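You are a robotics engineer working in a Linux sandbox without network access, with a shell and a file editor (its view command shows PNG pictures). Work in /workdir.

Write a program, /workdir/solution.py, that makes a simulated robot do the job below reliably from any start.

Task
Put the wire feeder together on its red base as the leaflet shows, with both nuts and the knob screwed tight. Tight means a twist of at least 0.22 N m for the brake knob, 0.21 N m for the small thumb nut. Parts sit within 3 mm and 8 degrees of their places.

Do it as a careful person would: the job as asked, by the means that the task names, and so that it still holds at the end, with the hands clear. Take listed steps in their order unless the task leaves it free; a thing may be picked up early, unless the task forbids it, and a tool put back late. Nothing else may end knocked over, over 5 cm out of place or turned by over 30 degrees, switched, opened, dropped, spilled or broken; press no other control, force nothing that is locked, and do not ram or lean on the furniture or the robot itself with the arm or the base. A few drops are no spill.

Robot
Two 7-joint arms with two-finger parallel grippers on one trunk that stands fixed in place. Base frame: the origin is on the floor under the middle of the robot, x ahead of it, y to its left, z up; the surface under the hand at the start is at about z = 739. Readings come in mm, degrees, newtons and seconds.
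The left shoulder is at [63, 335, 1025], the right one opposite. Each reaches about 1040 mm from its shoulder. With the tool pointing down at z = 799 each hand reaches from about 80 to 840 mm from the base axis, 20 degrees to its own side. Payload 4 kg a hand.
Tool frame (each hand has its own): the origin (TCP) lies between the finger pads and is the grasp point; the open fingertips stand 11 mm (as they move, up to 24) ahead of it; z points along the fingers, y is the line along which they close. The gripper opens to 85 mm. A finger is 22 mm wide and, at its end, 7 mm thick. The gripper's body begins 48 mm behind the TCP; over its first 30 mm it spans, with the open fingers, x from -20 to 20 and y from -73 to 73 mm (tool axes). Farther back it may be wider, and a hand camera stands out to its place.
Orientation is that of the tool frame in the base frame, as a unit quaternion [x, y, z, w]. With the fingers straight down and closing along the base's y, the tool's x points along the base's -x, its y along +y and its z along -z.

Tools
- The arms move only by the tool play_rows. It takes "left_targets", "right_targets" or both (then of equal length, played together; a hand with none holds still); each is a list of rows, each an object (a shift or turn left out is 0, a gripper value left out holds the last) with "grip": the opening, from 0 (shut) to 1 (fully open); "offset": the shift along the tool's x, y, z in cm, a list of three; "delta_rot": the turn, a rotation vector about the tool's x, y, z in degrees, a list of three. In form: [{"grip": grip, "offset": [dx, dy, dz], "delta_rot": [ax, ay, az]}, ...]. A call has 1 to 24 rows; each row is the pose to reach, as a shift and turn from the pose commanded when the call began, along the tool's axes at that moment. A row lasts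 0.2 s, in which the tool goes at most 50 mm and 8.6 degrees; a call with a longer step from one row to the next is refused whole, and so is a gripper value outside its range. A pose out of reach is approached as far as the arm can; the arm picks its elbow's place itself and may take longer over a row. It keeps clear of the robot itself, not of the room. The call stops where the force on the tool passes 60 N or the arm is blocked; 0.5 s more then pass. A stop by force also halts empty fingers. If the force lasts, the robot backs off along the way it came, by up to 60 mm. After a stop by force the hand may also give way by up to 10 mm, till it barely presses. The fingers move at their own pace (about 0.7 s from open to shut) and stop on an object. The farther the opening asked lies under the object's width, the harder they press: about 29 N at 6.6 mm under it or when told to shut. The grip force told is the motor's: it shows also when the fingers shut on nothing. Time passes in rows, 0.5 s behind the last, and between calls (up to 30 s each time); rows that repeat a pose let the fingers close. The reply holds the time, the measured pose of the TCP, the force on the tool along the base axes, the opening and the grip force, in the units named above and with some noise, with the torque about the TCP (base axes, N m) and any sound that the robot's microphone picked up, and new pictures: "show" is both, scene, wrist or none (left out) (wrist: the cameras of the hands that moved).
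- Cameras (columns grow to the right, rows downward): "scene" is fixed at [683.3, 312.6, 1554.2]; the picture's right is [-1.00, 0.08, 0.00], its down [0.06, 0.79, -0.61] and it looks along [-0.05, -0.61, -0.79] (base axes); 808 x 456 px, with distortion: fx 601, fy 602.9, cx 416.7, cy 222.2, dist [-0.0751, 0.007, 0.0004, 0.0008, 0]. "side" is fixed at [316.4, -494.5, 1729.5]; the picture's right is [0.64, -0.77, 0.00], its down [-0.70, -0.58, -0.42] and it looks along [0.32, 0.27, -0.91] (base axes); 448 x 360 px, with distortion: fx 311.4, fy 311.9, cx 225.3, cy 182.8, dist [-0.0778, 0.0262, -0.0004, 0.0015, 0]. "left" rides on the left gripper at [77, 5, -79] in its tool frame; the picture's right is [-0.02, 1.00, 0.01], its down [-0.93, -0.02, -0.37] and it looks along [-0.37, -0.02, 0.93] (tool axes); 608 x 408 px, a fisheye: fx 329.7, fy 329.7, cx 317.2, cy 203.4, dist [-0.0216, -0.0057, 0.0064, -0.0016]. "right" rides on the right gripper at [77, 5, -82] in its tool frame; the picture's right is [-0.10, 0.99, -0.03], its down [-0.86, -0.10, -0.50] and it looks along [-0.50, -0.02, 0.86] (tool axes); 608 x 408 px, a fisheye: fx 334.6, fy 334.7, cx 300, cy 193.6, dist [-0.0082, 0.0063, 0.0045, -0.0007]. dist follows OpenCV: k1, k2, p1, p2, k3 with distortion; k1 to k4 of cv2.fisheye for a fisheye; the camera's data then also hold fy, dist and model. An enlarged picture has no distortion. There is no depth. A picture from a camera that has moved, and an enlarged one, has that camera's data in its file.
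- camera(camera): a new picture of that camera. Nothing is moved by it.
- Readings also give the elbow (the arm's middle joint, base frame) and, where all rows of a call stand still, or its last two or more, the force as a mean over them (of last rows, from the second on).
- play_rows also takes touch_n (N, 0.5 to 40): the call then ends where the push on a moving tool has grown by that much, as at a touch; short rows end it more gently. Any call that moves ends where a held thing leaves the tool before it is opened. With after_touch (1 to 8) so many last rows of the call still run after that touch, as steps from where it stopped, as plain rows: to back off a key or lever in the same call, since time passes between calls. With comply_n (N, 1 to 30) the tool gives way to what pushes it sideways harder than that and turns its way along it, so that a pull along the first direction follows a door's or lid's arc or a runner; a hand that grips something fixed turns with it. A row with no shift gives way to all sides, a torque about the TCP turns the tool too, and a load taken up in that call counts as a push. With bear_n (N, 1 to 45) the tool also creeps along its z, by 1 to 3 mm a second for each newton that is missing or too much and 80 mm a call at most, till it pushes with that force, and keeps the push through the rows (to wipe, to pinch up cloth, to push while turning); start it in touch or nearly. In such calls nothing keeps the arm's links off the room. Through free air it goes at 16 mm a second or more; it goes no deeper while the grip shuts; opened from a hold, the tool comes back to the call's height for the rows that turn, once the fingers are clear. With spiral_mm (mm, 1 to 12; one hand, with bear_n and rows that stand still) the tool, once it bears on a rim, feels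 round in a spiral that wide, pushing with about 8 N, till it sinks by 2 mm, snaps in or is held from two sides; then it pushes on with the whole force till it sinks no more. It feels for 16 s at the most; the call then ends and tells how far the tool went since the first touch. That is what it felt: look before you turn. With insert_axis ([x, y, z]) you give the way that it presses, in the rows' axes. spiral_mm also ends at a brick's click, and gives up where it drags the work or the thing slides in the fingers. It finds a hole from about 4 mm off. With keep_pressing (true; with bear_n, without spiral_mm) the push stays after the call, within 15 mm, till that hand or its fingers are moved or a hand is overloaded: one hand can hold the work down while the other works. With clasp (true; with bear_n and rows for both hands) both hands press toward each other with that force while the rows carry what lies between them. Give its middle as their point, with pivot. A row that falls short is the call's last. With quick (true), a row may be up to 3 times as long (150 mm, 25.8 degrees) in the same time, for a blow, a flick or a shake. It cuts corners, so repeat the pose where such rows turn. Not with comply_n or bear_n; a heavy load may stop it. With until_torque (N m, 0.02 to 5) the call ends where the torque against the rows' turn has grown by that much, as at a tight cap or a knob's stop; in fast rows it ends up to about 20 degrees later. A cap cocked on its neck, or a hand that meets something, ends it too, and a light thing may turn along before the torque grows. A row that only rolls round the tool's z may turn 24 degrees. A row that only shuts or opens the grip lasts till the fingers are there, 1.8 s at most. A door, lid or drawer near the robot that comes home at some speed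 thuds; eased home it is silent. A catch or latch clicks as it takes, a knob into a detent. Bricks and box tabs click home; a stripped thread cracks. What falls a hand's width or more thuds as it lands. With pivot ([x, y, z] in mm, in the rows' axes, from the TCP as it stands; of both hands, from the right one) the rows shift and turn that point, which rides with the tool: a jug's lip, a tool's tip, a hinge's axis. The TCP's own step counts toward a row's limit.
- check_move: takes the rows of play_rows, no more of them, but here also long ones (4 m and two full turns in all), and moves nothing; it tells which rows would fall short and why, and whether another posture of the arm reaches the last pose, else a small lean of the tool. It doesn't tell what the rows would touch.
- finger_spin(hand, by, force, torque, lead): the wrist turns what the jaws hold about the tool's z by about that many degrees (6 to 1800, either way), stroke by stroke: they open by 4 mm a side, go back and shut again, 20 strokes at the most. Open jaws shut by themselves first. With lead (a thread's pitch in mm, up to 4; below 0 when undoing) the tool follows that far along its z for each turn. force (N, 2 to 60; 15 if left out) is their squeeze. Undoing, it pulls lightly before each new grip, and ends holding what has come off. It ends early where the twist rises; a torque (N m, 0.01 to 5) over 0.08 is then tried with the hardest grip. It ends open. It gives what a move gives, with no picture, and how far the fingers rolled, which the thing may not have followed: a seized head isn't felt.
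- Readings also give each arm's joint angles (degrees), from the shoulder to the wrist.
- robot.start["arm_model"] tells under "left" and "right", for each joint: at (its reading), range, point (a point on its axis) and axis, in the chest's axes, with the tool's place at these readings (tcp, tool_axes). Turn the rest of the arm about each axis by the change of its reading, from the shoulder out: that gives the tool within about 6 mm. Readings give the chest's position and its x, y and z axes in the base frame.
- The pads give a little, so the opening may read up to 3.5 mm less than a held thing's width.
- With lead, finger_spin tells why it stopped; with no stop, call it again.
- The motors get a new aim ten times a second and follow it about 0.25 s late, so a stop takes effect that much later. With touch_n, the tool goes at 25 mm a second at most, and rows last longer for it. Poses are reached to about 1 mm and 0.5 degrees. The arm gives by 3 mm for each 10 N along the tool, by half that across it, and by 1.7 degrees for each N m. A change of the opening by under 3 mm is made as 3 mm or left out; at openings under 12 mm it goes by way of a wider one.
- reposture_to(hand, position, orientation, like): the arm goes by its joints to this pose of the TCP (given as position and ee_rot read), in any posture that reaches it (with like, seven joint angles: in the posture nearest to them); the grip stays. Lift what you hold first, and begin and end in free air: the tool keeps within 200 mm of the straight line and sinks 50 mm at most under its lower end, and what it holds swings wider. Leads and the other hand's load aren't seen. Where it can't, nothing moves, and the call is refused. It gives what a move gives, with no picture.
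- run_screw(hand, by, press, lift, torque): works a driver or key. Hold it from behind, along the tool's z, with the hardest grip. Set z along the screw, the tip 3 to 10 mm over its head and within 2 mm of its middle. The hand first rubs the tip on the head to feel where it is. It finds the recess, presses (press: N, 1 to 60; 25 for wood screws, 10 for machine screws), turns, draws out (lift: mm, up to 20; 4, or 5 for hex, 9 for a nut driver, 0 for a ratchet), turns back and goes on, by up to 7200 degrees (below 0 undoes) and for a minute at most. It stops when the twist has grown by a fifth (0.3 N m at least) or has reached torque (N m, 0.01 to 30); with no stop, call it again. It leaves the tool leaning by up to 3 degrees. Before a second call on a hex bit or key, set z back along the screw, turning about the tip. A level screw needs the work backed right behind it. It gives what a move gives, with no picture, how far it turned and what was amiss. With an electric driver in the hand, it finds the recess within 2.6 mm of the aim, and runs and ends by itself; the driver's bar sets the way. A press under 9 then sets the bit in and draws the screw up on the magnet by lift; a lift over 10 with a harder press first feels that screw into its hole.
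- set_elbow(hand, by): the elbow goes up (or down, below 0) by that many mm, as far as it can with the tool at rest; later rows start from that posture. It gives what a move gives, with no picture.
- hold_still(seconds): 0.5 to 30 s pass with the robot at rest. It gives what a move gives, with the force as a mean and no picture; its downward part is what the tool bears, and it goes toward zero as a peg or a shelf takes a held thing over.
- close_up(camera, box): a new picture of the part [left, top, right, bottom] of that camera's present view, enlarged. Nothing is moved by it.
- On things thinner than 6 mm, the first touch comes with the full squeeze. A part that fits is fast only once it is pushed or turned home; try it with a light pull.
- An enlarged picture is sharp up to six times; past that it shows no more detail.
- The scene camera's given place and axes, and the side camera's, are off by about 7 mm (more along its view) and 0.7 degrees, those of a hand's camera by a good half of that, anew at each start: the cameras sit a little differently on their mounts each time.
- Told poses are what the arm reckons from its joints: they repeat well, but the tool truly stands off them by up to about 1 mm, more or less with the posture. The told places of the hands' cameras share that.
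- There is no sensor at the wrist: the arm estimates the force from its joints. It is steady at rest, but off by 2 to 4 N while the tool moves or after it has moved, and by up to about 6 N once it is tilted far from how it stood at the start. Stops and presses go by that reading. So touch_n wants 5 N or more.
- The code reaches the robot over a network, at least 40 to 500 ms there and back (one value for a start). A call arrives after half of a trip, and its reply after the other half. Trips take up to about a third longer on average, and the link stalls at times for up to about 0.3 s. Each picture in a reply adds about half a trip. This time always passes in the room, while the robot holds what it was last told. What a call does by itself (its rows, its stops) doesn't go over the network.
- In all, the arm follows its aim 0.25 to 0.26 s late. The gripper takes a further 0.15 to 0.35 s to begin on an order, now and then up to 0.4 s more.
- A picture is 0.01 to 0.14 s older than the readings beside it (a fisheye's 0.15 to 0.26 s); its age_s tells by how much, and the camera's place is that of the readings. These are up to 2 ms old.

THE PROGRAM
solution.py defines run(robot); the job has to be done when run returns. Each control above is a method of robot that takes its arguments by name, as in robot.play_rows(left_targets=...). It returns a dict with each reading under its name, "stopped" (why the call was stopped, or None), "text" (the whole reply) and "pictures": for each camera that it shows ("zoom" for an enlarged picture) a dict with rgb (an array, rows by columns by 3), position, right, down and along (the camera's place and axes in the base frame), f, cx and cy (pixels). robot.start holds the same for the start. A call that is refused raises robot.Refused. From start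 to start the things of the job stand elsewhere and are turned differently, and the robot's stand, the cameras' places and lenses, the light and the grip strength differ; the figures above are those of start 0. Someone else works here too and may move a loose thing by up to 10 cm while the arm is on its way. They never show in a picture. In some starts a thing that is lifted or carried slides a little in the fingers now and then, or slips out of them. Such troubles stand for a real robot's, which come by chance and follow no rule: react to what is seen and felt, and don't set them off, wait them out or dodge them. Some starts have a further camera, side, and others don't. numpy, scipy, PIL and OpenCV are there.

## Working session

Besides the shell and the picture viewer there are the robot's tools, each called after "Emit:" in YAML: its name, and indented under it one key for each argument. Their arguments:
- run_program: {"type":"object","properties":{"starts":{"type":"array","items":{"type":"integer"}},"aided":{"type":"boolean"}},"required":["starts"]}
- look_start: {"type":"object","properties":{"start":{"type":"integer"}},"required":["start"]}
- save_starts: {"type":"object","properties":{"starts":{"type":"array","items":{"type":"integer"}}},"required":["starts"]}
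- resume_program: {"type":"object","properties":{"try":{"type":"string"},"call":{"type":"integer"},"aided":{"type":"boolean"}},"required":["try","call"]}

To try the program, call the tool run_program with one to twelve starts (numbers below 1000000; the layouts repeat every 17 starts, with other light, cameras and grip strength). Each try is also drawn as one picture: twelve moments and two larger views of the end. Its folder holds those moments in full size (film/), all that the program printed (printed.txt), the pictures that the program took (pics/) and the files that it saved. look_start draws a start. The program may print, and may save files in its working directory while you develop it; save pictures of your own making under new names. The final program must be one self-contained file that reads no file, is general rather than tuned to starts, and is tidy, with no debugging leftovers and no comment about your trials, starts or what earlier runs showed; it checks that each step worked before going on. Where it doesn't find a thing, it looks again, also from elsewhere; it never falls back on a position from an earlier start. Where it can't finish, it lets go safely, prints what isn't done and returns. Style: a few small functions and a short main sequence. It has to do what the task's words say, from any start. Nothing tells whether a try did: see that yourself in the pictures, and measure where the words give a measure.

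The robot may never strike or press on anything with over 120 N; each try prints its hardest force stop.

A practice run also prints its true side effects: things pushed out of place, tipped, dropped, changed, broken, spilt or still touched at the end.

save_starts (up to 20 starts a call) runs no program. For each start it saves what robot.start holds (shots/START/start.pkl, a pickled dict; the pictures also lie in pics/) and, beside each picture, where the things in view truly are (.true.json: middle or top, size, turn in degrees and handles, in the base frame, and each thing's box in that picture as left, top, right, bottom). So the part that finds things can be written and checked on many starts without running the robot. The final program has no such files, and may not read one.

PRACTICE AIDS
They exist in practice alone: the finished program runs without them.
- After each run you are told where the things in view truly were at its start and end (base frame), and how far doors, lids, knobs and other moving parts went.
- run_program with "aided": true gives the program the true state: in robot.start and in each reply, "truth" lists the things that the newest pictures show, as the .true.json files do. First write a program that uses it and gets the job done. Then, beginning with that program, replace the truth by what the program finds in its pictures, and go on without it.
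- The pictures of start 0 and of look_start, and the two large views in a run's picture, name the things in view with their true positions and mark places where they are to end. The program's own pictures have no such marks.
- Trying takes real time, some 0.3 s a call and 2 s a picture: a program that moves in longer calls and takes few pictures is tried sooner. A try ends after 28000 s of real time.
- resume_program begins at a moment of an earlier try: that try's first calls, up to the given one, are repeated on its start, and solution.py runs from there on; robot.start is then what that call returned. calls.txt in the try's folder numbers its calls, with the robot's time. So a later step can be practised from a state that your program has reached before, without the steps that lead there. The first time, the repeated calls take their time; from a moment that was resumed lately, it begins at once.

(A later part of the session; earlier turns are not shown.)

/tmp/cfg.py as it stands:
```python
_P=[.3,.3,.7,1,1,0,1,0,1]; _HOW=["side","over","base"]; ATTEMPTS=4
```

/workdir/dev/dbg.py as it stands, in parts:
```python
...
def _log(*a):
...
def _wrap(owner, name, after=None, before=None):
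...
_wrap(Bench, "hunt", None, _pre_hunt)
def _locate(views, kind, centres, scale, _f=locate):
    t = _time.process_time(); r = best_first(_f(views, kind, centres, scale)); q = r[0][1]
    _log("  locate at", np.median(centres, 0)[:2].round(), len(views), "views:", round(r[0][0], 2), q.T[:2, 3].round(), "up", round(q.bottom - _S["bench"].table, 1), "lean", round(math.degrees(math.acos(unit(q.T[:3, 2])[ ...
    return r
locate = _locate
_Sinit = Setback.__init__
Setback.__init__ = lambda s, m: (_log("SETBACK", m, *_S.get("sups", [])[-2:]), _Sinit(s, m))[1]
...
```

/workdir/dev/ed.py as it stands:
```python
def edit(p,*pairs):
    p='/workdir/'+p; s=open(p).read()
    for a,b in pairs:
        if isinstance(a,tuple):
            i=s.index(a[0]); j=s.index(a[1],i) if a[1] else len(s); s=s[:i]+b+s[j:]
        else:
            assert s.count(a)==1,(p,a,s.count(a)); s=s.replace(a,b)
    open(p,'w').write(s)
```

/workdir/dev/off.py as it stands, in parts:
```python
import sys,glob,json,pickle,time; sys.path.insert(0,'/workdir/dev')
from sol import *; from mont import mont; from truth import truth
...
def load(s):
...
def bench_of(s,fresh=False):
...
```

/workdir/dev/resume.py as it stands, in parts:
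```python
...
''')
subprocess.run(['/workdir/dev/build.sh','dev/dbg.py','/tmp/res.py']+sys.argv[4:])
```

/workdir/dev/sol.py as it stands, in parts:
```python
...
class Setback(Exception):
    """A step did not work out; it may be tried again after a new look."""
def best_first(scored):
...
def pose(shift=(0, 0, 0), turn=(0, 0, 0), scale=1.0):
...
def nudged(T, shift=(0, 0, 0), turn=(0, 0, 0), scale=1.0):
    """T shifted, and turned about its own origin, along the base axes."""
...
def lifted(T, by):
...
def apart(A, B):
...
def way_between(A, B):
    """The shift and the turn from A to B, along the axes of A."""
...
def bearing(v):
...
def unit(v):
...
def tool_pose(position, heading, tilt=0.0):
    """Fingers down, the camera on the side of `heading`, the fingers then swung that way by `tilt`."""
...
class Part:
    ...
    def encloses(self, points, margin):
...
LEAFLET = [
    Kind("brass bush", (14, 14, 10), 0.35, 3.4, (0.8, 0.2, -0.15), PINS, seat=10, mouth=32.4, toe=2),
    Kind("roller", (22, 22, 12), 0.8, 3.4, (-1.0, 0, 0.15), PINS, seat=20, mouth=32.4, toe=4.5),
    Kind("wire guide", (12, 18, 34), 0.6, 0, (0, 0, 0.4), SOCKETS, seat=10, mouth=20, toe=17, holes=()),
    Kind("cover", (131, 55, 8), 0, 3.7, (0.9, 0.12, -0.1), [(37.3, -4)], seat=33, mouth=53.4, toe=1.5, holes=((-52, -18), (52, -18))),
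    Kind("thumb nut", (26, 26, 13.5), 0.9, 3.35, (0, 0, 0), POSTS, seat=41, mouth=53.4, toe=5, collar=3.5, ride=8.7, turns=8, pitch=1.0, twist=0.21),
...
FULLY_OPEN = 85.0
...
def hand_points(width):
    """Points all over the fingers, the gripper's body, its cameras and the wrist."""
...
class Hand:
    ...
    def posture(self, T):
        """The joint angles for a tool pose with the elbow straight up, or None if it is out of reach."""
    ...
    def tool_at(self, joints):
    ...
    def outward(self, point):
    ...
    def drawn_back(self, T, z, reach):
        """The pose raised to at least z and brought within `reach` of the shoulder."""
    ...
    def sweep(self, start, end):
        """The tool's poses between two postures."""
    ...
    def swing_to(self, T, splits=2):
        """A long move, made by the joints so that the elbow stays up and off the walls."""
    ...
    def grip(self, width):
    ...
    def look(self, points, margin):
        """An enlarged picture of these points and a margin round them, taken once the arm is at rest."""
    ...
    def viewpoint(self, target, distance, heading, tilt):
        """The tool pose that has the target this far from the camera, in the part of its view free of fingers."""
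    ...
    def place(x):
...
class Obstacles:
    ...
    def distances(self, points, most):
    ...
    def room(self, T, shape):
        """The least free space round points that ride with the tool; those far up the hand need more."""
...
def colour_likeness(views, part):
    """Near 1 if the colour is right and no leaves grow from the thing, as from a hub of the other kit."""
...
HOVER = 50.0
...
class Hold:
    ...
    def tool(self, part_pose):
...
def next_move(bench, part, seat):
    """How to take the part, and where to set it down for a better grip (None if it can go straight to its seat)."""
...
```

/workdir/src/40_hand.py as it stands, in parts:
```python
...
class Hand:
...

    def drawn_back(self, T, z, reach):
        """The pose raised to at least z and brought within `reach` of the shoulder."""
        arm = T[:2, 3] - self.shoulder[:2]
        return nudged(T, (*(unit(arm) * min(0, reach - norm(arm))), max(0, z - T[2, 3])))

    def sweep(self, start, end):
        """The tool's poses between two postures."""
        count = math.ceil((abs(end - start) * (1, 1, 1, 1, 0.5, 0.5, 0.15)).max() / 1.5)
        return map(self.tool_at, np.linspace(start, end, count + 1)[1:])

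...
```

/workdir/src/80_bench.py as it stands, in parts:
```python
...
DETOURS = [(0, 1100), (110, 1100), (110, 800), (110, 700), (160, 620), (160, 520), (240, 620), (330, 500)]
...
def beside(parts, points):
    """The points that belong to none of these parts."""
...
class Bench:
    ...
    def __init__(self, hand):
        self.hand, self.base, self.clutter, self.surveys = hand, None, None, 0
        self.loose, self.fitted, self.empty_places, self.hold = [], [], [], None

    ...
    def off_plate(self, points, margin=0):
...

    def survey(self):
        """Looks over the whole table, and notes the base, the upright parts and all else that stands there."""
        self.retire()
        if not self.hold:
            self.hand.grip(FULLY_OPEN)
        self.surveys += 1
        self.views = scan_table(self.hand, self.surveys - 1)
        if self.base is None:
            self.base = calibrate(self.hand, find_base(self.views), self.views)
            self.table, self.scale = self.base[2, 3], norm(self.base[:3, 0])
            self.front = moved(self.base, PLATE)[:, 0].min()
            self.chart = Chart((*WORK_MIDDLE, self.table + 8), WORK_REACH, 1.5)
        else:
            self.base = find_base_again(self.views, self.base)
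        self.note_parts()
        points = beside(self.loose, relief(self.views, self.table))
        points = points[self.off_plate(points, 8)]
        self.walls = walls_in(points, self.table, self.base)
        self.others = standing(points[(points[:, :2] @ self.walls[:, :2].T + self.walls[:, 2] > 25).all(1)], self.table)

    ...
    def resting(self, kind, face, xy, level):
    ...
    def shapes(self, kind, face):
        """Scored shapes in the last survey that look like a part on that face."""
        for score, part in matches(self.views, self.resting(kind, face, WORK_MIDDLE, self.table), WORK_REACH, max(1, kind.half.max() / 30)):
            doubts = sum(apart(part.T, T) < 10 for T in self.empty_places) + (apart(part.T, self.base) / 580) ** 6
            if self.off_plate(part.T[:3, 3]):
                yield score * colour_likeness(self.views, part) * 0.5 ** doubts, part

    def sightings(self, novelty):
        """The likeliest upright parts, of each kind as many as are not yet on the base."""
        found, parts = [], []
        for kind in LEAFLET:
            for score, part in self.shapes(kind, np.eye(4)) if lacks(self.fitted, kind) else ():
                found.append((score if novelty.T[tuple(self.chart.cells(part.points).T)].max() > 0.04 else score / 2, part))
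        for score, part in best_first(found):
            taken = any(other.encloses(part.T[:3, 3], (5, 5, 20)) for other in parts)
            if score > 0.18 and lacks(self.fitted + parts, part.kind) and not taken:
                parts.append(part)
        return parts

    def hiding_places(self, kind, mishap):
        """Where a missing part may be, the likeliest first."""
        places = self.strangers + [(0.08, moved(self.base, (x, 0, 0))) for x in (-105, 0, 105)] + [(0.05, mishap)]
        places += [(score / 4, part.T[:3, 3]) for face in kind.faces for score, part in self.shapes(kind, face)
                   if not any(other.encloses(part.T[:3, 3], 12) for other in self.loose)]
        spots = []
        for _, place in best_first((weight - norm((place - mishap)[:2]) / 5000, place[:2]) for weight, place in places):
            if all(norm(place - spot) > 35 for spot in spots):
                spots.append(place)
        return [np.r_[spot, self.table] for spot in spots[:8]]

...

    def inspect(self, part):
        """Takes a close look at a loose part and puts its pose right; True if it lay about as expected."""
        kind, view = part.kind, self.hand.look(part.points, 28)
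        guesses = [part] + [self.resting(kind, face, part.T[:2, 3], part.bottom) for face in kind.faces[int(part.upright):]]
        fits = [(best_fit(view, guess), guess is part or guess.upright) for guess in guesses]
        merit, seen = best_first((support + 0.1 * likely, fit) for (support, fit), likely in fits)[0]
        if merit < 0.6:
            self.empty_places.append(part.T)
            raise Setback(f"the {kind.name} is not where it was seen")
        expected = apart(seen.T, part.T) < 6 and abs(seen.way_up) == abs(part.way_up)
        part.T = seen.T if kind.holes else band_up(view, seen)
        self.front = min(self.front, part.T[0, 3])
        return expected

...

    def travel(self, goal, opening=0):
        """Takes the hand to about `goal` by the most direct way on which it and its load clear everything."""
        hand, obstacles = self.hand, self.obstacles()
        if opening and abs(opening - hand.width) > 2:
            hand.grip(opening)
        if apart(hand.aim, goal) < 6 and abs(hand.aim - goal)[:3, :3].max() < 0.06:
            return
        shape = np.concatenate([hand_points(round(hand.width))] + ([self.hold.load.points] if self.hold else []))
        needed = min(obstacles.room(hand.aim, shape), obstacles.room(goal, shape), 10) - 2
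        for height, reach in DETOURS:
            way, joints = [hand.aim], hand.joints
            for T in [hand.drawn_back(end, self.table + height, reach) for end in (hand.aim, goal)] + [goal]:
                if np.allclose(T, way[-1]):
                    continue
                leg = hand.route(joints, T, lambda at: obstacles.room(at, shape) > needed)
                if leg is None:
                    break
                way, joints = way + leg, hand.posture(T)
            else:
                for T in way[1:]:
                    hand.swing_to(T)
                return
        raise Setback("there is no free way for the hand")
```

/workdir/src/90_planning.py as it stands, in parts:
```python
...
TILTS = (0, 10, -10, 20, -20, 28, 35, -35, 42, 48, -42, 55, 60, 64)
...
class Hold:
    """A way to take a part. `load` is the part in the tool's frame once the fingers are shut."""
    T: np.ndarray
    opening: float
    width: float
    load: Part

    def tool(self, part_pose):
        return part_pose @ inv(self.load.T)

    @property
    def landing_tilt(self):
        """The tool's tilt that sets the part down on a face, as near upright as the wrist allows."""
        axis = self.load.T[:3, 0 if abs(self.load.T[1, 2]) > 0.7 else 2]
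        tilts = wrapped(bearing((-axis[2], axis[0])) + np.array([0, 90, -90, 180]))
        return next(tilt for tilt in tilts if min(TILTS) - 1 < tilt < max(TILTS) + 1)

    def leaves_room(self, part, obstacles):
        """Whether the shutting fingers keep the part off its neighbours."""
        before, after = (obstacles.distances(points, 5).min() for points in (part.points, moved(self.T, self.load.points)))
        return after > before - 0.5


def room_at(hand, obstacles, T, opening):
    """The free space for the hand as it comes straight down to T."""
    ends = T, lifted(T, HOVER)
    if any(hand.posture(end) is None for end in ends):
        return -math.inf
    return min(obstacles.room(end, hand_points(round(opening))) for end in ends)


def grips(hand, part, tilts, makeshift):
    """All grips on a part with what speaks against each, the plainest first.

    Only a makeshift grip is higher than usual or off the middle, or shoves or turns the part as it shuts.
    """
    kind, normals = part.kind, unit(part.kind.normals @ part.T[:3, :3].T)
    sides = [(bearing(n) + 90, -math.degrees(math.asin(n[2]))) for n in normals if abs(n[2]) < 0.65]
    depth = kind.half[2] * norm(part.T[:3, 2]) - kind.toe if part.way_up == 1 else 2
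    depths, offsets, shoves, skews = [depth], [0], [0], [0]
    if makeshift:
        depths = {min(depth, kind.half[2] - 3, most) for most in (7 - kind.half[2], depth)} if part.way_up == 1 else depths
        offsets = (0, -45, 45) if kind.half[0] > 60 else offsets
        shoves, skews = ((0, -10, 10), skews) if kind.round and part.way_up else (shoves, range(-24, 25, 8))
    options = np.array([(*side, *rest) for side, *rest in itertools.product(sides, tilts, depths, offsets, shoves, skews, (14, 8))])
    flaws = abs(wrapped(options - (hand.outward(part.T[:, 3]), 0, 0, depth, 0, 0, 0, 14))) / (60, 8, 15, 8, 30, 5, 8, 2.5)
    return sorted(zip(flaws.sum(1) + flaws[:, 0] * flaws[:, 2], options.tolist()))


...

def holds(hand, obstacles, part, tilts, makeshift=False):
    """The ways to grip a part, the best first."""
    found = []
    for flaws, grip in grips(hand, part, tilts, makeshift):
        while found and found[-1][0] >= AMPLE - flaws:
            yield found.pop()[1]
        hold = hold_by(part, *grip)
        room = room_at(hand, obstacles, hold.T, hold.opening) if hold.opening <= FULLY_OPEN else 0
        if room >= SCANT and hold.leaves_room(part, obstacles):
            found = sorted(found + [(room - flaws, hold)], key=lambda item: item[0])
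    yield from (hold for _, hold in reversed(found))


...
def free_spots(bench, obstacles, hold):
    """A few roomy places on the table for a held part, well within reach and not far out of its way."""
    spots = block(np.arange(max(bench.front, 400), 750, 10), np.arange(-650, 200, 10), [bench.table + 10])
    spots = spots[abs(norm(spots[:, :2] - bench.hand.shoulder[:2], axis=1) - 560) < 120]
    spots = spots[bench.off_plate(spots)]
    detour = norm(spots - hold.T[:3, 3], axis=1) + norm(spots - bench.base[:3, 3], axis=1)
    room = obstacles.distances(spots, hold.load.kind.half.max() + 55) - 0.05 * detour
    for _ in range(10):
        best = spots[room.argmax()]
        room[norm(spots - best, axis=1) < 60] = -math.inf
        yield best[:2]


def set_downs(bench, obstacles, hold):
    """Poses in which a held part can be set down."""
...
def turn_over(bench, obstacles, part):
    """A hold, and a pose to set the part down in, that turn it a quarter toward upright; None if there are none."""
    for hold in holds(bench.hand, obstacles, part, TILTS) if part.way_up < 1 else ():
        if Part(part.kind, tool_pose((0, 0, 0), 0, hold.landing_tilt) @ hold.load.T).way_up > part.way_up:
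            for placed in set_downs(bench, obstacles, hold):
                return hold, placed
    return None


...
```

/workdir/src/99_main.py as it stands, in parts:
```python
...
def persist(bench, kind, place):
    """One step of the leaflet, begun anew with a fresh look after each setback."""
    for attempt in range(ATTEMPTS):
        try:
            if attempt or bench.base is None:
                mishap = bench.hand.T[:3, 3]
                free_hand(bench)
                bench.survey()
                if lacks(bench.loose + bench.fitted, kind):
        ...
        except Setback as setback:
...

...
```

```bash
cd /workdir && cat > /tmp/e5.py <<'EOF'
import sys; sys.path.insert(0,'/workdir/dev')
from ed import edit
edit('src/80_bench.py',
 ('self.hand, self.base, self.clutter, self.surveys = hand, None, None, 0','self.hand, self.base, self.clutter = hand, None, None'),
 ('def survey(self):','def survey(self, variant=0):'),
 ('        self.surveys += 1\n',''),('self.surveys - 1','variant'),
 (('            doubts = sum','    def sightings'),'''            if self.off_plate(part.T[:3, 3]) and all(apart(part.T, T) > 15 for T in self.false_leads):
                yield score * colour_likeness(self.views, part) * 0.5 ** (apart(part.T, self.base) / 580) ** 6, part

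'''),
 (('        for _, place in best_first((weight','    def inspect'),'''        for _, place in best_first((weight - norm((place - mishap)[:2]) / 4000, place[:2]) for weight, place in places):
            if 280 < norm(place - self.hand.shoulder[:2]) < 1000 and place[0] > 250 and all(norm(place - spot) > 35 for spot in spots):
                spots.append(place)
        return [np.r_[spot, self.table] for spot in spots[:8]]

    def look_round(self, spot, margin):
        """Close views of a spot, from all sides that the hand can get to."""
        hand, obstacles = self.hand, self.obstacles()
        for side, tilt in itertools.product((-120, 120, 0, -220, 220), (15, 40, -10, 60, -30)):
            T = hand.viewpoint(spot, 260, hand.outward(spot), tilt) @ pose((0, side, 0))
            if hand.posture(T) is not None and obstacles.room(T, hand_points(FULLY_OPEN)) > 10:
                self.travel(T)
                yield hand.look(spot, margin)

    def search(self, kind, spot):
        """Scored poses of a part that may lie or lean in any way near a spot."""
        size = norm(kind.half)
        views = list(itertools.islice(self.look_round(spot + (0, 0, 20), 70 + size), 5))
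        across, upward = np.arange(-65, 65, size / 11), np.arange(3, 90, size / 11)
        centres = spot + np.stack(np.meshgrid(across, across, upward), -1).reshape(-1, 3)
        centres = centres[(centres[:, 2] < self.table + size) | (self.obstacles().distances(centres, size) < size)]
        for part in self.loose + self.seated:
            centres = centres[~part.encloses(centres, 0)]
        return [(support + 0.1 * colour_likeness(views, part) - 0.2 / len(views), part)
                for support, part in (locate(views, kind, centres, self.scale) if len(views) > 1 else ())
                if part.bottom > self.table - 4 and not any(other.encloses(part.T[:3, 3], 0) for other in self.loose + self.seated)]

    def hunt(self, kind, mishap):
        """Seeks a part that the survey lacks, since it may have fallen over or onto something."""
        merit, part = 0.7, None
        for spot in self.hiding_places(kind, mishap):
            merit, part = best_first([(merit, part)] + self.search(kind, spot))[0]
            if merit > 0.85:
                break
        if part:
            self.loose.append(part)
            self.others = beside([part], self.others)

'''))
import re
for f in ('src/80_bench.py','src/90_planning.py'):
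    s=open('/workdir/'+f).read().replace('empty_places','false_leads'); open('/workdir/'+f,'w').write(s)
edit('src/99_main.py',('bench.survey()','bench.survey(variant=attempt // 2)'))
edit('dev/dbg.py',(('def _locate(','_Sinit = '),'''def _searched(r, n, b, k, spot):
    m, q = (best_first(r) or [(0, None)])[0]
    _log("  search", spot[:2].round(), len(_LOOKS) - n, "views:", *((round(m, 2), q.T[:2, 3].round(), "up", round(q.bottom - b.table, 1), "lean", round(math.degrees(math.acos(unit(q.T[:3, 2])[2])))) if q else ()))
_wrap(Bench, "search", _searched, lambda *a: len(_LOOKS))
'''))
EOF
python3 /tmp/e5.py; dev/build.sh dev/dbg.py; cat > /tmp/t4.py <<'EOF'
import sys; sys.path.insert(0,'/workdir/dev')
from off import *
for s in map(int,sys.argv[1:]):
    b=bench_of(s); h=b.hand; h.width=85
    def sw(T): h.aim=h.T=T; h.joints=h.posture(T)
    h.swing_to=sw; sw(h.rest); h.look=lambda *a:0; o=[]
    for p in b.loose:
        try: n=len(list(itertools.islice(b.look_round(np.r_[p.T[:2,3],b.table+20],80),5)))
        except Setback: n=-1
        if n<4: o.append(f'{n}({p.T[0,3]:.0f},{p.T[1,3]:.0f})')
    print(s,*o)
EOF
dev/both.sh /tmp/t4.py; grep -B12 "no free way" runs/032_start26/log.txt | grep -v "glide\|inspect" | cut -c1-140
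```

```text
0 -1(727,-511)
1 -1(723,-393) -1(777,-419)
2
3 -1(747,-166)
4 -1(729,-480)
5
6 3(702,-396)
7 -1(735,-206)
8
9 -1(795,-298)
10 -1(788,-235)
11
12
13 -1(731,-514)
14 -1(737,-391)
15 -1(772,-394)
16
c1058 z271 base d [0.11 0.55] 0.04 sup [0.97 0.98 0.17 0.82 0.78 0.98 0.82] True
c1060 z272 height 0.38 sup [0.89 0.94 0.82] True
c1060 z272 MESS over thumb nut
c1064 z273 take tilt 48 bank 0 open 14.0 q [30. 64. 0. 77. -82. 37. 122.]
c1068 z273 set_down [527.69 -80. 746.79] 0
c1076 z273 SETBACK there is no free way for the hand [0.87 0.29 0.07] [0.85 0.36 0.09]
--
c1622 z374 base d [-0.45 0.16] -0.16 sup [0.95 0.88] True
c1624 z375 height 0.45 sup [0.67 0.44] True
c1624 z375 MESS over brake knob
c1629 z376 take tilt 48 bank 0 open 14.0 q [46. 53. 0. 123. -13. -43. 1.]
c1633 z376 set_down [527.69 -80. 750.74] 0
c1641 z376 SETBACK there is no free way for the hand [0.83 0.64 0.01] [0.86 0.61 0.01]
```

```bash
cd /workdir && sed -n '1,/^Bench.travel=travel/p' /tmp/t3.py > /tmp/t5.py && cat /tmp/t4.py >> /tmp/t5.py && python3 /tmp/t5.py 0 3 7 | head -30; grep "^c10[67][0-9] \|^c163[0-9] " runs/032_start26/log.txt | grep glide | cut -c1-120 | tail -4; sed -n '1066,1078p' runs/032_start26/calls.txt | cut -c1-200
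```

```text
from [ 634. -606.  919.] [-27.  40.   0.  74.  -4.  51.  14.] to [ 575. -589.  877.] [-33.  32.   0. 117.  56. -13. -42.] hold False 12.0 12.0
   0 1100 [True, True] [12, 12] [True, False, True]
   110 1100 [True, True] [12, 12] [True, False, True]
   110 800 [True, True] [12, 12] [True, False, True]
   110 700 [True, True] [12, 12] [True, False, True]
   160 620 [True, True] [12, 12] [True, False, True]
   160 520 [True, False] [12, 12] [True, False, False]
   240 620 [True, True] [12, 12] [True, True, False]
   330 500 [True, True] [12, 12] [True, True, False]
0 -1(727,-511)
from [ 708. -297.  911.] [ 1. 42.  0. 72. -4. 52. 14.] to [ 649. -311.  868.] [ -4.  34.   0. 115.  56. -13. -41.] hold False 12.0 12.0
   0 1100 [True, True] [12, 12] [True, False, True]
   110 1100 [True, True] [12, 12] [True, False, True]
   110 800 [True, True] [12, 12] [True, False, True]
   110 700 [True, True] [12, 12] [True, False, True]
   160 620 [True, True] [12, 12] [True, False, True]
   160 520 [True, False] [12, 12] [True, False, False]
   240 620 [True, True] [12, 12] [True, True, False]
   330 500 [True, True] [12, 12] [True, True, False]
3 -1(747,-166)
from [ 692. -336.  920.] [-2. 40.  0. 75. -4. 51. 15.] to [ 632. -348.  877.] [ -8.  31.   0. 118.  57. -14. -42.] hold False 12.0 11.90717504547166
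   0 1100 [True, True] [12, 12] [True, False, True]
   110 1100 [True, True] [12, 12] [True, False, True]
   110 800 [True, True] [12, 12] [True, False, True]
   110 700 [True, True] [12, 12] [True, False, True]
   160 620 [True, True] [12, 12] [True, False, True]
   160 520 [True, False] [12, 12] [True, False, False]
   240 620 [True, True] [12, 12] [True, True, False]
   330 500 [True, True] [12, 12] [True, True, False]
7 -1(735,-206)
c1631 z376 .glide take off [0.13 0.03 0.02] rot [0.15 -0.16 0.07] F [-1.0, 1.1, -1.7] q3 -2.5
c1633 z376 .glide take off [0.03 0.23 0.12] rot [0.15 -0.16 0.07] F [-1.5, 0.0, -2.7] q3 -1.7
c1637 z376 .glide set_down off [0.01 0.21 0.18] rot [-0.06 -0.03 -0.01] F [-2.5, 1.4, -2.0] q3 2.3
c1638 z376 .glide set_down off [-0.09 -0.09 0.28] rot [-0.06 -0.03 -0.01] F [-0.6, 1.6, -2.7] q3 2.2
1066 2125.8 s play_rows
1067 2127.0 s play_rows
1068 2129.8 s play_rows
1069 2132.9 s reposture_to
1070 2135.2 s reposture_to
1071 2138.3 s reposture_to
1072 2140.7 s play_rows
1073 2142.5 s play_rows
1074 2143.7 s play_rows
1075 2145.3 s play_rows
1076 2146.4 s play_rows
1077 2149.2 s play_rows
1078 2153.2 s reposture_to
```

```bash
cd /workdir && cat > /tmp/t6.py <<'EOF'
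import sys; sys.path.insert(0,'/workdir/dev')
from off import *
b=bench_of(3); h=b.hand; ob=b.obstacles(); a,e=np.array([1.,42,0,72,-4,52,14]),np.array([-4.,34,0,115,56,-13,-41])
for k in range(3):
    print(a.round(),[(round(T[2,3]),round(ob.room(T,hand_points(85)))) for T in list(h.sweep(a,e))[::4]])
    s,g=h.tool_at(a),h.tool_at(e); st=s@pose(*np.divide(way_between(s,g),2)); sw=h.tool_at((a+e)/2); print(h.posture(st).round(),h.posture(lifted(sw,st[2,3]-sw[2,3])).round()); a=h.posture(st)
EOF
python3 /tmp/t6.py; cat runs/0[2-3]*/log.txt | grep REFUSED | sed 's/.*moved//' | head -8
```

```text
[ 1. 42.  0. 72. -4. 52. 14.] [(906, 12), (895, -17), (890, -41), (886, -53), (883, -52), (878, -39), (872, -14), (866, 12)]
[ -1.  35.   0.  96. -16.  24.  28.] [ -1.  38.   0.  93.  26.  20. -13.]
[ -1.  35.   0.  96. -16.  24.  28.] [(885, 12), (879, -9), (878, -25), (877, -29), (876, -22), (872, -4), (866, 12)]
[ -2.  34.   0. 106. -47.  12.  60.] [ -3.  35.   0. 105.  20.   5.  -7.]
[ -2.  34.   0. 106. -47.  12.  60.] [(875, 12), (869, 2), (867, -11), (868, -20), (869, -24), (871, -22), (872, -15), (871, -3), (868, 12)]
[ -3.  34.   0. 111. -87.  10. 101.] [ -3.  34.   0. 110.   7.  -0.   7.]
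 [37.1, 61.7, 2.8, 61.8, 54.9, 19.7, -72.0] [37.34 53.64 0. 81.54 -80.61 -12.16 69.37] [720.19 92.78 844.01]
 [35.7, 57.8, -1.1, 71.8, 3.4, 3.1, -15.8] [37.34 53.64 0. 81.54 -80.61 -12.16 69.37] [720.19 92.78 844.01]
 [-9.5, 45.1, 0.1, 87.3, -17.4, 37.1, 3.0] [-13.74 41.87 0. 108.33 81.65 -14.3 -76.37] [656.73 -398.07 810.73]
 [-10.7, 43.4, 1.6, 97.9, 28.1, 10.8, -33.0] [-13.74 41.87 0. 108.33 81.65 -14.3 -76.37] [656.73 -398.07 810.73]
 [3.5, 45.4, 0.6, 88.5, 28.3, 37.5, -13.6] [0.49 42.66 0. 108.44 -81.44 -19.69 75.6] [652.32 -428.12 811.44]
 [0.3, 44.1, -1.7, 98.6, -21.8, 8.4, 27.3] [0.49 42.66 0. 108.44 -81.44 -19.69 75.6] [652.32 -428.12 811.44]
```

```bash
cd /workdir; cat > dev/t_route.py <<'EOF'
import sys; sys.path.insert(0,'/workdir/dev')
from off import *
cv2.setNumThreads(1)
def mk(which):
    def route(self, joints, goal, is_free, splits=3):
        start, end = self.tool_at(joints), self.posture(goal)
        if end is None or not is_free(goal): return None
        if all(T[2, 3] > min(start[2, 3], goal[2, 3]) - 25 and is_free(T) for T in self.sweep(joints, end)): return [goal]
        st, sw = start @ pose(*np.divide(way_between(start, goal), 2)), self.tool_at((joints + end) / 2)
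        out=pose(turn=(0,0,self.outward(st[:,3]))); z=(out.T@st)[:,2]
        M=dict(s=st,j=lifted(sw, st[2, 3] - sw[2, 3]),u=nudged(st,turn=-bearing((-z[2],z[1]))*out[:3,0]))
        for middle in [M[w] for w in which] if splits else ():
            first = self.route(joints, middle, is_free, splits - 1)
            if second := first and self.route(self.posture(middle), goal, is_free, splits - 1): return first + second
    return route
for s in map(int,sys.argv[2:]):
    b=bench_of(s); h=b.hand; h.width=40; rng=np.random.default_rng(s); ob=b.obstacles(); P=[]
    def sw(T): h.aim=h.T=T; h.joints=h.posture(T); sw.n+=1
    h.swing_to=sw; sw.n=0
    while len(P)<41:
        p=b.loose[rng.integers(19)].T[:3,3]; T=tool_pose((*p[:2],b.table+75),h.outward(p)+rng.uniform(-100,100),rng.choice([0,20,35,48,55,-35,-42]))
        if h.posture(T) is not None and min(ob.room(T,hand_points(40)),ob.room(lifted(T,-15),hand_points(40)))>5: P.append(T)
    o=[]
    for w in sys.argv[1].split(','):
        if w!='-': Hand.route=mk(w)
        f=0; sw.n=0; t=time.process_time()
        for A,B in zip(P,P[1:]):
            sw(A)
            try: b.travel(B)
            except Setback:
                f+=1
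                if w=='-': print(s,h.posture(A).round(),h.posture(B).round())
        o.append(f'{w}: {f} fail {sw.n-40} {time.process_time()-t:.0f}s')
    print(s,' | '.join(o),flush=True)
EOF
export OMP_NUM_THREADS=1; (timeout 550 python3 dev/t_route.py sj,su,us 0 3 7 & timeout 550 python3 dev/t_route.py sj,su,us 10 5 14; wait)
```

```text
10 sj: 0 fail 85 9s | su: 0 fail 91 12s | us: 0 fail 94 11s
0 sj: 0 fail 102 13s | su: 1 fail 104 16s | us: 1 fail 109 15s
5 sj: 0 fail 96 10s | su: 1 fail 101 11s | us: 1 fail 107 11s
3 sj: 0 fail 94 12s | su: 0 fail 94 12s | us: 0 fail 103 10s
14 sj: 0 fail 97 7s | su: 4 fail 88 9s | us: 4 fail 87 9s
7 sj: 0 fail 83 7s | su: 0 fail 102 18s | us: 0 fail 108 18s
```

```bash
cd /workdir && cat > /tmp/e6.py <<'EOF'
import sys; sys.path.insert(0,'/workdir/dev')
from ed import edit
edit('src/80_bench.py',
 ('obstacles.room(T, hand_points(FULLY_OPEN)) > 10:','obstacles.room(T, hand_points(FULLY_OPEN)) > 10 and self.way_to(T):'),
 (('    def travel',None),'''    def way_to(self, goal):
        """The poses of the most direct way on which the hand and its load clear everything; None if there is none."""
        hand, obstacles = self.hand, self.obstacles()
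        shape = np.concatenate([hand_points(round(hand.width))] + ([self.hold.load.points] if self.hold else []))
        needed = min(obstacles.room(hand.aim, shape), obstacles.room(goal, shape), 10) - 2
        for height, reach in DETOURS:
            way, joints = [hand.aim], hand.joints
            for T in [hand.drawn_back(end, self.table + height, reach) for end in (hand.aim, goal)] + [goal]:
                if np.allclose(T, way[-1]):
                    continue
                leg = hand.route(joints, T, lambda at: obstacles.room(at, shape) > needed)
                if leg is None:
                    break
                way, joints = way + leg, hand.posture(T)
            else:
                return way[1:]
        return None

    def travel(self, goal, opening=0):
        """Takes the hand to about `goal`."""
        hand = self.hand
        if opening and abs(opening - hand.width) > 2:
            hand.grip(opening)
        way = [] if apart(hand.aim, goal) < 6 and abs(hand.aim - goal)[:3, :3].max() < 0.06 else self.way_to(goal)
        if way is None:
            raise Setback("there is no free way for the hand")
        for T in way:
            hand.swing_to(T)


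'''))
EOF
python3 /tmp/e6.py; dev/build.sh dev/dbg.py; cat > dev/t_odd.py <<'EOF'
# plans the recovery of parts lying on other faces at random places
import sys; sys.path.insert(0,'/workdir/dev')
from off import *
cv2.setNumThreads(1)
for s in map(int,sys.argv[2:]):
    rng=np.random.default_rng(s); o=[]; b=bench_of(s); h=b.hand; L=list(b.loose); t0=time.process_time(); N=[]
    def sw(T): h.aim=h.T=T; h.joints=h.posture(T)
    h.swing_to=sw; h.grip=lambda w:setattr(h,'width',w)
    for n in range(int(sys.argv[1])):
        i=rng.choice([0,1,2,4,6,8]); k=LEAFLET[i]; b.fitted=[Part(q,pose((*pl,q.seat+q.half[2]))) for q in LEAFLET[:i] for pl in q.places]
        b.loose=[p for p in L if LEAFLET.index(p.kind)>=i]; src=rng.choice([p for p in L if p.kind is k]); b.loose.remove(src); b.hold=None; sw(h.rest)
        while 1:
            p=b.resting(k,pose(turn=(0,0,rng.uniform(0,360)))@k.faces[rng.integers(1,len(k.faces))],src.T[:2,3]+rng.normal(0,35,2),b.table)
            if b.off_plate(p.points).all() and b.obstacles().distances(p.points,9).min()>1.5: break
        b.loose.append(p); seat=pose((*k.places[0],k.seat+k.half[2])); d=f'{k.name[-5:]}({p.T[0,3]:.0f},{p.T[1,3]:.0f})u{p.way_up}g{b.obstacles(p).distances(p.points,60).min():.0f}'; m=0
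        try:
            while 1:
                hold,placed=next_move(b,p,seat); b.hold=None; b.travel(lifted(hold.T,HOVER),hold.opening); b.loose.remove(p); h.width=hold.width; b.hold=hold
                if not placed: break
                b.travel(lifted(hold.tool(placed.T),HOVER)); p=Part(k,lifted(placed.T,b.table-placed.bottom)); b.loose.append(p); m+=1
                if m>5: raise Setback('loop')
            N.append(m)
        except Setback as e: o.append(f'{d} m{m} {str(e)[9:16]}')
    print(s,f'{time.process_time()-t0:.0f}s',''.join(map(str,N)),' | '.join(o),flush=True)
EOF
timeout 570 dev/both.sh dev/t_odd.py 10
```

```text
(no output)
```

```bash
cd /workdir && pkill -f t_odd; export OMP_NUM_THREADS=1; (timeout 200 python3 -m cProfile -s cumtime dev/t_odd.py 10 0 | cut -c1-120 | grep -v "^$" | head -22 & timeout 200 python3 dev/t_odd.py 10 8 9; wait)
```

```text
0 31s 22112112  knob(539,-153)u-1g14 m1 no free |  knob(544,-148)u-1g11 m1 no free
         6945623 function calls (6911859 primitive calls) in 32.917 seconds
   Ordered by: cumulative time
   ncalls  tottime  percall  cumtime  percall filename:lineno(function)
    552/1    0.005    0.000   32.924   32.924 {built-in method builtins.exec}
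        1    0.004    0.004   32.924   32.924 t_odd.py:1(<module>)
       24    0.001    0.000   25.504    1.063 sol.py:1104(next_move)
    20802    0.291    0.000   24.186    0.001 sol.py:677(room)
     3500    0.090    0.000   24.032    0.007 sol.py:1034(holds)
    25368   21.827    0.001   23.984    0.001 sol.py:672(distances)
       43    0.020    0.000   23.240    0.540 sol.py:1095(turn_over)
    17857    0.036    0.000   20.130    0.001 sol.py:996(room_at)
69390/54415    0.030    0.000   18.477    0.000 {built-in method builtins.min}
    26745    0.023    0.000   18.451    0.001 sol.py:1001(<genexpr>)
       38    0.001    0.000    6.054    0.159 sol.py:954(travel)
       38    0.002    0.000    6.048    0.159 sol.py:936(way_to)
   205/64    0.004    0.000    5.658    0.088 sol.py:461(route)
     2792    0.002    0.000    5.231    0.002 sol.py:946(<lambda>)
      215    0.001    0.000    5.198    0.024 {built-in method builtins.all}
     2818    0.008    0.000    5.197    0.002 sol.py:466(<genexpr>)
    17522    0.532    0.000    3.321    0.000 sol.py:1022(hold_by)
   300785    0.871    0.000    2.836    0.000 sol.py:31(pose)
8 63s 2231122221 
9 22s 212213211 spool(524,194)u0g33 m0 no free
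```

```bash
cd /workdir && cat > /tmp/e7.py <<'EOF'
import sys; sys.path.insert(0,'/workdir/dev')
from ed import edit
edit('src/90_planning.py',
 ('''    def leaves_room''','''    @property
    def lands_way_up(self):
        return round((tool_pose((0, 0, 0), 0, self.landing_tilt) @ self.load.T)[2, 2])

    def leaves_room'''),
 ('''    ends = T, lifted(T, HOVER)
    if any(hand.posture(end) is None for end in ends):
        return -math.inf
    return min(obstacles.room(end, hand_points(round(opening))) for end in ends)
''','''    ends, shape = (T, lifted(T, HOVER)), hand_points(round(opening))
    if any(hand.posture(end) is None for end in ends) or obstacles.room(T, shape[::7]) < 0:
        return -math.inf
    return min(obstacles.room(end, shape) for end in ends)
'''),
 ('''def holds(hand, obstacles, part, tilts, makeshift=False):
    """The ways to grip a part, the best first."""''','''def holds(hand, obstacles, part, tilts, makeshift=False, righting=0):
    """The ways to grip a part by which it can be turned so many quarters toward upright, the best first."""'''),
 ('''        room = room_at(hand, obstacles, hold.T, hold.opening) if hold.opening <= FULLY_OPEN else 0
''','''        if hold.opening > FULLY_OPEN or hold.lands_way_up < part.way_up + righting:
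            continue
        room = room_at(hand, obstacles, hold.T, hold.opening)
'''),
 (('    for hold in holds(bench.hand, obstacles, part, TILTS) if','    return None'),'''    for hold in itertools.islice(holds(bench.hand, obstacles, part, TILTS, righting=1), 6 * (part.way_up < 1)):
        for placed in set_downs(bench, obstacles, hold):
            return hold, placed
'''))
EOF
python3 /tmp/e7.py; dev/build.sh dev/dbg.py; sed -n '1,/^Bench.travel=travel/p' /tmp/t3.py > /tmp/t5.py && cat dev/t_odd.py >> /tmp/t5.py; export OMP_NUM_THREADS=1; (timeout 200 python3 /tmp/t5.py 10 0 | tail -10 & timeout 200 python3 /tmp/t5.py 10 9; wait)
```

```text
from [531. 180. 820.] [ 28.  67.   0.  53. -52.  71. 114.] to [ 546. -355.  813.] [ -9.  70.   0.  43. -10. 108. -13.] hold True 12.0 12.0
   0 1100 [True, True] [12, 12] [True, False, True]
   110 1100 [True, False] [12, 12] [True, False, False]
   110 800 [True, False] [12, 12] [True, False, False]
   110 700 [True, False] [12, 12] [True, False, False]
   160 620 [True, False] [12, 12] [True, False, False]
   160 520 [True, False] [12, 12] [True, False, False]
   240 620 [True, False] [12, 12] [True, False, False]
   330 500 [True, False] [12, 12] [True, False, False]
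9 9s 212213211 spool(524,194)u0g33 m0 no free
from [522. -73. 820.] [ 41.  71.   0.  39.  21. 106.  31.] to [ 511. -106.  820.] [  1.  44.   0. 119.  88. -45. -23.] hold False 12.0 12.0
   0 1100 [True, True] [12, 12] [True, False, True]
   110 1100 [True, False] [12, 12] [True, False, False]
   110 800 [True, False] [12, 12] [True, False, False]
   110 700 [True, False] [12, 12] [True, False, False]
   160 620 [False, True] [12, 12] [False, False, False]
   160 520 [False, True] [12, 12] [False, False, False]
   240 620 [False, True] [12, 12] [False, False, False]
   330 500 [False, True] [12, 12] [False, False, True]
0 23s 22112112  knob(539,-153)u-1g14 m1 no free |  knob(544,-148)u-1g11 m1 no free
```

```bash
cd /workdir && cat > /tmp/e8.py <<'EOF'
import sys; sys.path.insert(0,'/workdir/dev')
from ed import edit
edit('src/40_hand.py',
 (('    def drawn_back','    def sweep'),'''    def drawn_back(self, T, z, reach, straighten):
        """The pose raised to at least z, brought within `reach` of the shoulder and rid of a share of its tilt."""
        arm, tilt = T[:2, 3] - self.shoulder[:2], np.degrees(np.cross(T[:3, 2], (0, 0, 1)))
        return nudged(T, (*(unit(arm) * min(0, reach - norm(arm))), max(0, z - T[2, 3])), -straighten * tilt)

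'''))
edit('src/80_bench.py',
 ('for height, reach in DETOURS:','for straighten, (height, reach) in itertools.product((0, 0.5, 1), DETOURS):'),
 ('self.table + height, reach)','self.table + height, reach, straighten)'))
EOF
python3 /tmp/e8.py; dev/build.sh dev/dbg.py; export OMP_NUM_THREADS=1; (timeout 500 python3 dev/t_odd.py 10 0 1 2 3 4 5 6 7 & timeout 500 python3 dev/t_odd.py 10 8 9 10 11 12 13 14 15 16; wait)
```

```text
8 13s 2231122221 
0 21s 2221121122 
9 9s 2112213211 
1 11s 221132 guide(983,-39)u0g25 m0 cannot  | guide(982,-39)u0g20 m0 cannot  |  bush(814,-261)u0g6 m0 cannot  | guide(979,-62)u0g11 m0 cannot 
10 12s 2121121121 
11 11s 2233212221 
2 19s 1213332331 
3 16s 212122112  knob(858,350)u-1g60 m0 cannot 
12 24s 2222211123 
4 17s 233212231  bush(600,-28)u0g36 m6 
13 28s 3231322122 
14 13s 1113122121 
5 26s 222121123 spool(941,88)u0g60 m0 cannot 
6 9s 2132112111 
15 17s 3222211121 
7 17s 3122123212 
16 16s 2222222212 
```

```bash
cd /workdir && sed "s/                if m>5/                d.startswith(' bush(600') and print(p.T[:3,3].round(),p.T[:3,2],hold.load.T[:3,2],round(hold.landing_tilt),hold.T[2,:2])\n                if m>5/" dev/t_odd.py > /tmp/t7.py && python3 /tmp/t7.py 10 4
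```

```text
[627. -10. 745.] [-0.88 -0.5   0.  ] [-1.01  0.   -0.  ] 0 [0. 0.]
[627. -10. 745.] [-0.88 -0.5   0.  ] [-1.01  0.   -0.  ] 0 [0. 0.]
[627. -10. 745.] [-0.88 -0.5   0.  ] [-1.01  0.   -0.  ] 0 [0. 0.]
[627. -10. 745.] [-0.88 -0.5   0.  ] [-1.01  0.   -0.  ] 0 [0. 0.]
[627. -10. 745.] [-0.88 -0.5   0.  ] [-1.01  0.   -0.  ] 0 [0. 0.]
[627. -10. 745.] [-0.88 -0.5   0.  ] [-1.01  0.   -0.  ] 0 [0. 0.]
4 18s 233212231  bush(600,-28)u0g36 m6 
```

```bash
cd /workdir && cat > /tmp/e9.py <<'EOF'
import sys; sys.path.insert(0,'/workdir/dev')
from ed import edit
edit('src/90_planning.py',
 ('range(-24, 25, 8)','range(-40, 41, 8)'),
 ('spots = spots[bench.off_plate(spots)]','spots = spots[bench.off_plate(spots) & (norm(spots - hold.T[:3, 3], axis=1) > 45)]'))
EOF
python3 /tmp/e9.py; echo '_P=[.45,.45,.8,1,1,.7,1,.5,1]; _HOW=["over","base","base"]; ATTEMPTS=5' > /tmp/cfg.py; dev/build.sh dev/dbg.py dev/mess.py /tmp/cfg.py
```

```text
(no output)
```

Emit:
run_program:
  starts: [25,28,30,31]
  aided: true

```text
start 25: the simulator could not run this start; take another

start 28: the simulator could not run this start; take another

start 30: the simulator could not run this start; take another

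start 31: the simulator could not run this start; take another
```

```bash
cd /workdir; python3 -c "import ast;ast.parse(open('solution.py').read());import runpy;runpy.run_path('solution.py');print('loads')"; tail -2 solution.py | cut -c1-100; ps -u $(id -u) -o pid,etime,pcpu,rss,args --sort=-pcpu | head -6 | cut -c1-140; free -m | head -2; df -h /workdir /tmp | tail -2; ls runs | tail -5; ls runs/033* 2>/dev/null | head
```

```text
loads
    return _fit(bench, kind, place)
_P=[.45,.45,.8,1,1,.7,1,.5,1]; _HOW=["over","base","base"]; ATTEMPTS=5
  PID     ELAPSED %CPU   RSS COMMAND
  450    11:14:41  0.0  5080 bash /dev/fd/3
 8466       00:00  0.0  3296 bash /dev/fd/3
 8467       00:00  0.0  2872 bash /dev/fd/3
 8475       00:00  0.0  3972 ps -u 1000 -o pid,etime,pcpu,rss,args --sort=-pcpu
 8476       00:00  0.0  3240 head -6
               total        used        free      shared  buff/cache   available
Mem:            3984         413        3283          13         527        3570
/dev/vda        252G  5.4G   76G   7% /
/dev/vda        252G  5.4G   76G   7% /
030_start41
031_start35
031_start41
032_start25
032_start26
```

Emit:
run_program:
  starts: [42,46]
  aided: true

```text
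start 42: the program ran to its end; ended at 111 s after 61 calls; force stops 0; side effects: none; picture: runs/034_start42/film.png
truly, at the start (base frame, mm): feeder base middle [553.0, -213.0, 772.0], turned -94.0 degrees; cork brake ring middle [560.0, -13.0, 741.0], turned -86.0 degrees; feed spool middle [451.0, -279.0, 751.0], turned -155.0 degrees; wide pressure ring middle [661.0, -210.0, 741.0], turned -18.0 degrees; brass bush middle [725.0, -205.0, 741.0], turned -96.0 degrees; grooved roller middle [719.0, -133.0, 742.0], turned -95.0 degrees; brass bush middle [750.0, -321.0, 741.0], turned -106.0 degrees; grooved roller middle [353.0, -519.0, 742.0], turned 114.0 degrees; brass bush middle [447.0, -507.0, 741.0], turned 89.0 degrees; grooved roller middle [378.0, 142.0, 742.0], turned 30.0 degrees; brass bush middle [736.0, -103.0, 741.0], turned -163.0 degrees; grooved roller middle [423.0, -380.0, 742.0], turned -24.0 degrees; brass bush middle [509.0, -532.0, 741.0], turned -46.0 degrees; grooved roller middle [664.0, 12.0, 742.0], turned 70.0 degrees; wire guide middle [698.0, -83.0, 753.0], turned -108.0 degrees; wire guide middle [687.0, -329.0, 753.0], turned -4.0 degrees
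truly, at the end (base frame, mm): feeder base middle [553.0, -213.0, 772.0], turned -94.0 degrees; cork brake ring middle [560.0, -13.0, 741.0], turned -86.0 degrees; feed spool middle [451.0, -279.0, 751.0], turned -155.0 degrees; wide pressure ring middle [661.0, -210.0, 741.0], turned -18.0 degrees; brass bush middle [725.0, -205.0, 741.0], turned -96.0 degrees; grooved roller middle [719.0, -133.0, 742.0], turned -95.0 degrees; brass bush middle [750.0, -321.0, 741.0], turned -106.0 degrees; grooved roller middle [353.0, -519.0, 742.0], turned 114.0 degrees; brass bush middle [447.0, -507.0, 741.0], turned 89.0 degrees; grooved roller middle [378.0, 142.0, 742.0], turned 30.0 degrees; brass bush middle [736.0, -103.0, 741.0], turned -163.0 degrees; grooved roller middle [423.0, -380.0, 742.0], turned -24.0 degrees; brass bush middle [509.0, -532.0, 741.0], turned -46.0 degrees; grooved roller middle [664.0, 12.0, 742.0], turned 70.0 degrees; wire guide middle [698.0, -83.0, 753.0], turned -108.0 degrees; wire guide middle [687.0, -329.0, 753.0], turned -4.0 degrees
 File "solution.py", line 1323, in persist
    bench.survey(variant=attempt // 2)
    ~~~~~~~~~~~~^^^^^^^^^^^^^^^^^^^^^^
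  File "solution.py", line 1389, in g
    if after: after(r, pre, *a, **k)
              ~~~~~^^^^^^^^^^^^^^^^^
TypeError: <lambda>() got an unexpected keyword argument 'variant'

fitted 0 calls 61 time 110.4

start 46: the program ran to its end; ended at 108 s after 61 calls; force stops 0; side effects: none; picture: runs/034_start46/film.png
truly, at the start (base frame, mm): feeder base middle [621.0, -288.0, 779.0], turned -107.0 degrees; cork brake ring middle [514.0, -336.0, 749.0], turned -32.0 degrees; feed spool middle [756.0, -158.0, 759.0], turned -20.0 degrees; wide pressure ring middle [527.0, -87.0, 749.0], turned 65.0 degrees; brass bush middle [476.0, -474.0, 749.0], turned 149.0 degrees; grooved roller middle [695.0, -564.0, 750.0], turned -90.0 degrees; brass bush middle [792.0, -631.0, 749.0], turned -127.0 degrees; grooved roller middle [670.0, -660.0, 750.0], turned 156.0 degrees; brass bush middle [716.0, -256.0, 749.0], turned 94.0 degrees; grooved roller middle [473.0, -378.0, 750.0], turned -118.0 degrees; brass bush middle [738.0, -13.0, 749.0], turned -6.0 degrees; grooved roller middle [652.0, -10.0, 750.0], turned 84.0 degrees; brass bush middle [452.0, -321.0, 749.0], turned -121.0 degrees; grooved roller middle [565.0, -622.0, 750.0], turned 96.0 degrees; wire guide middle [847.0, -142.0, 760.0], turned -88.0 degrees; wire guide middle [728.0, -347.0, 760.0], turned 157.0 degrees
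truly, at the end (base frame, mm): feeder base middle [621.0, -288.0, 779.0], turned -107.0 degrees; cork brake ring middle [514.0, -336.0, 749.0], turned -32.0 degrees; feed spool middle [756.0, -158.0, 759.0], turned -20.0 degrees; wide pressure ring middle [527.0, -87.0, 749.0], turned 65.0 degrees; brass bush middle [476.0, -474.0, 749.0], turned 149.0 degrees; grooved roller middle [695.0, -564.0, 750.0], turned -90.0 degrees; brass bush middle [792.0, -631.0, 749.0], turned -127.0 degrees; grooved roller middle [670.0, -660.0, 750.0], turned 156.0 degrees; brass bush middle [716.0, -256.0, 749.0], turned 94.0 degrees; grooved roller middle [473.0, -378.0, 750.0], turned -118.0 degrees; brass bush middle [738.0, -13.0, 749.0], turned -6.0 degrees; grooved roller middle [652.0, -10.0, 750.0], turned 84.0 degrees; brass bush middle [452.0, -321.0, 749.0], turned -121.0 degrees; grooved roller middle [565.0, -622.0, 750.0], turned 96.0 degrees; wire guide middle [847.0, -142.0, 760.0], turned -88.0 degrees; wire guide middle [728.0, -347.0, 760.0], turned 157.0 degrees
 File "solution.py", line 1323, in persist
    bench.survey(variant=attempt // 2)
    ~~~~~~~~~~~~^^^^^^^^^^^^^^^^^^^^^^
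  File "solution.py", line 1389, in g
    if after: after(r, pre, *a, **k)
              ~~~~~^^^^^^^^^^^^^^^^^
TypeError: <lambda>() got an unexpected keyword argument 'variant'

fitted 0 calls 61 time 108.4
```

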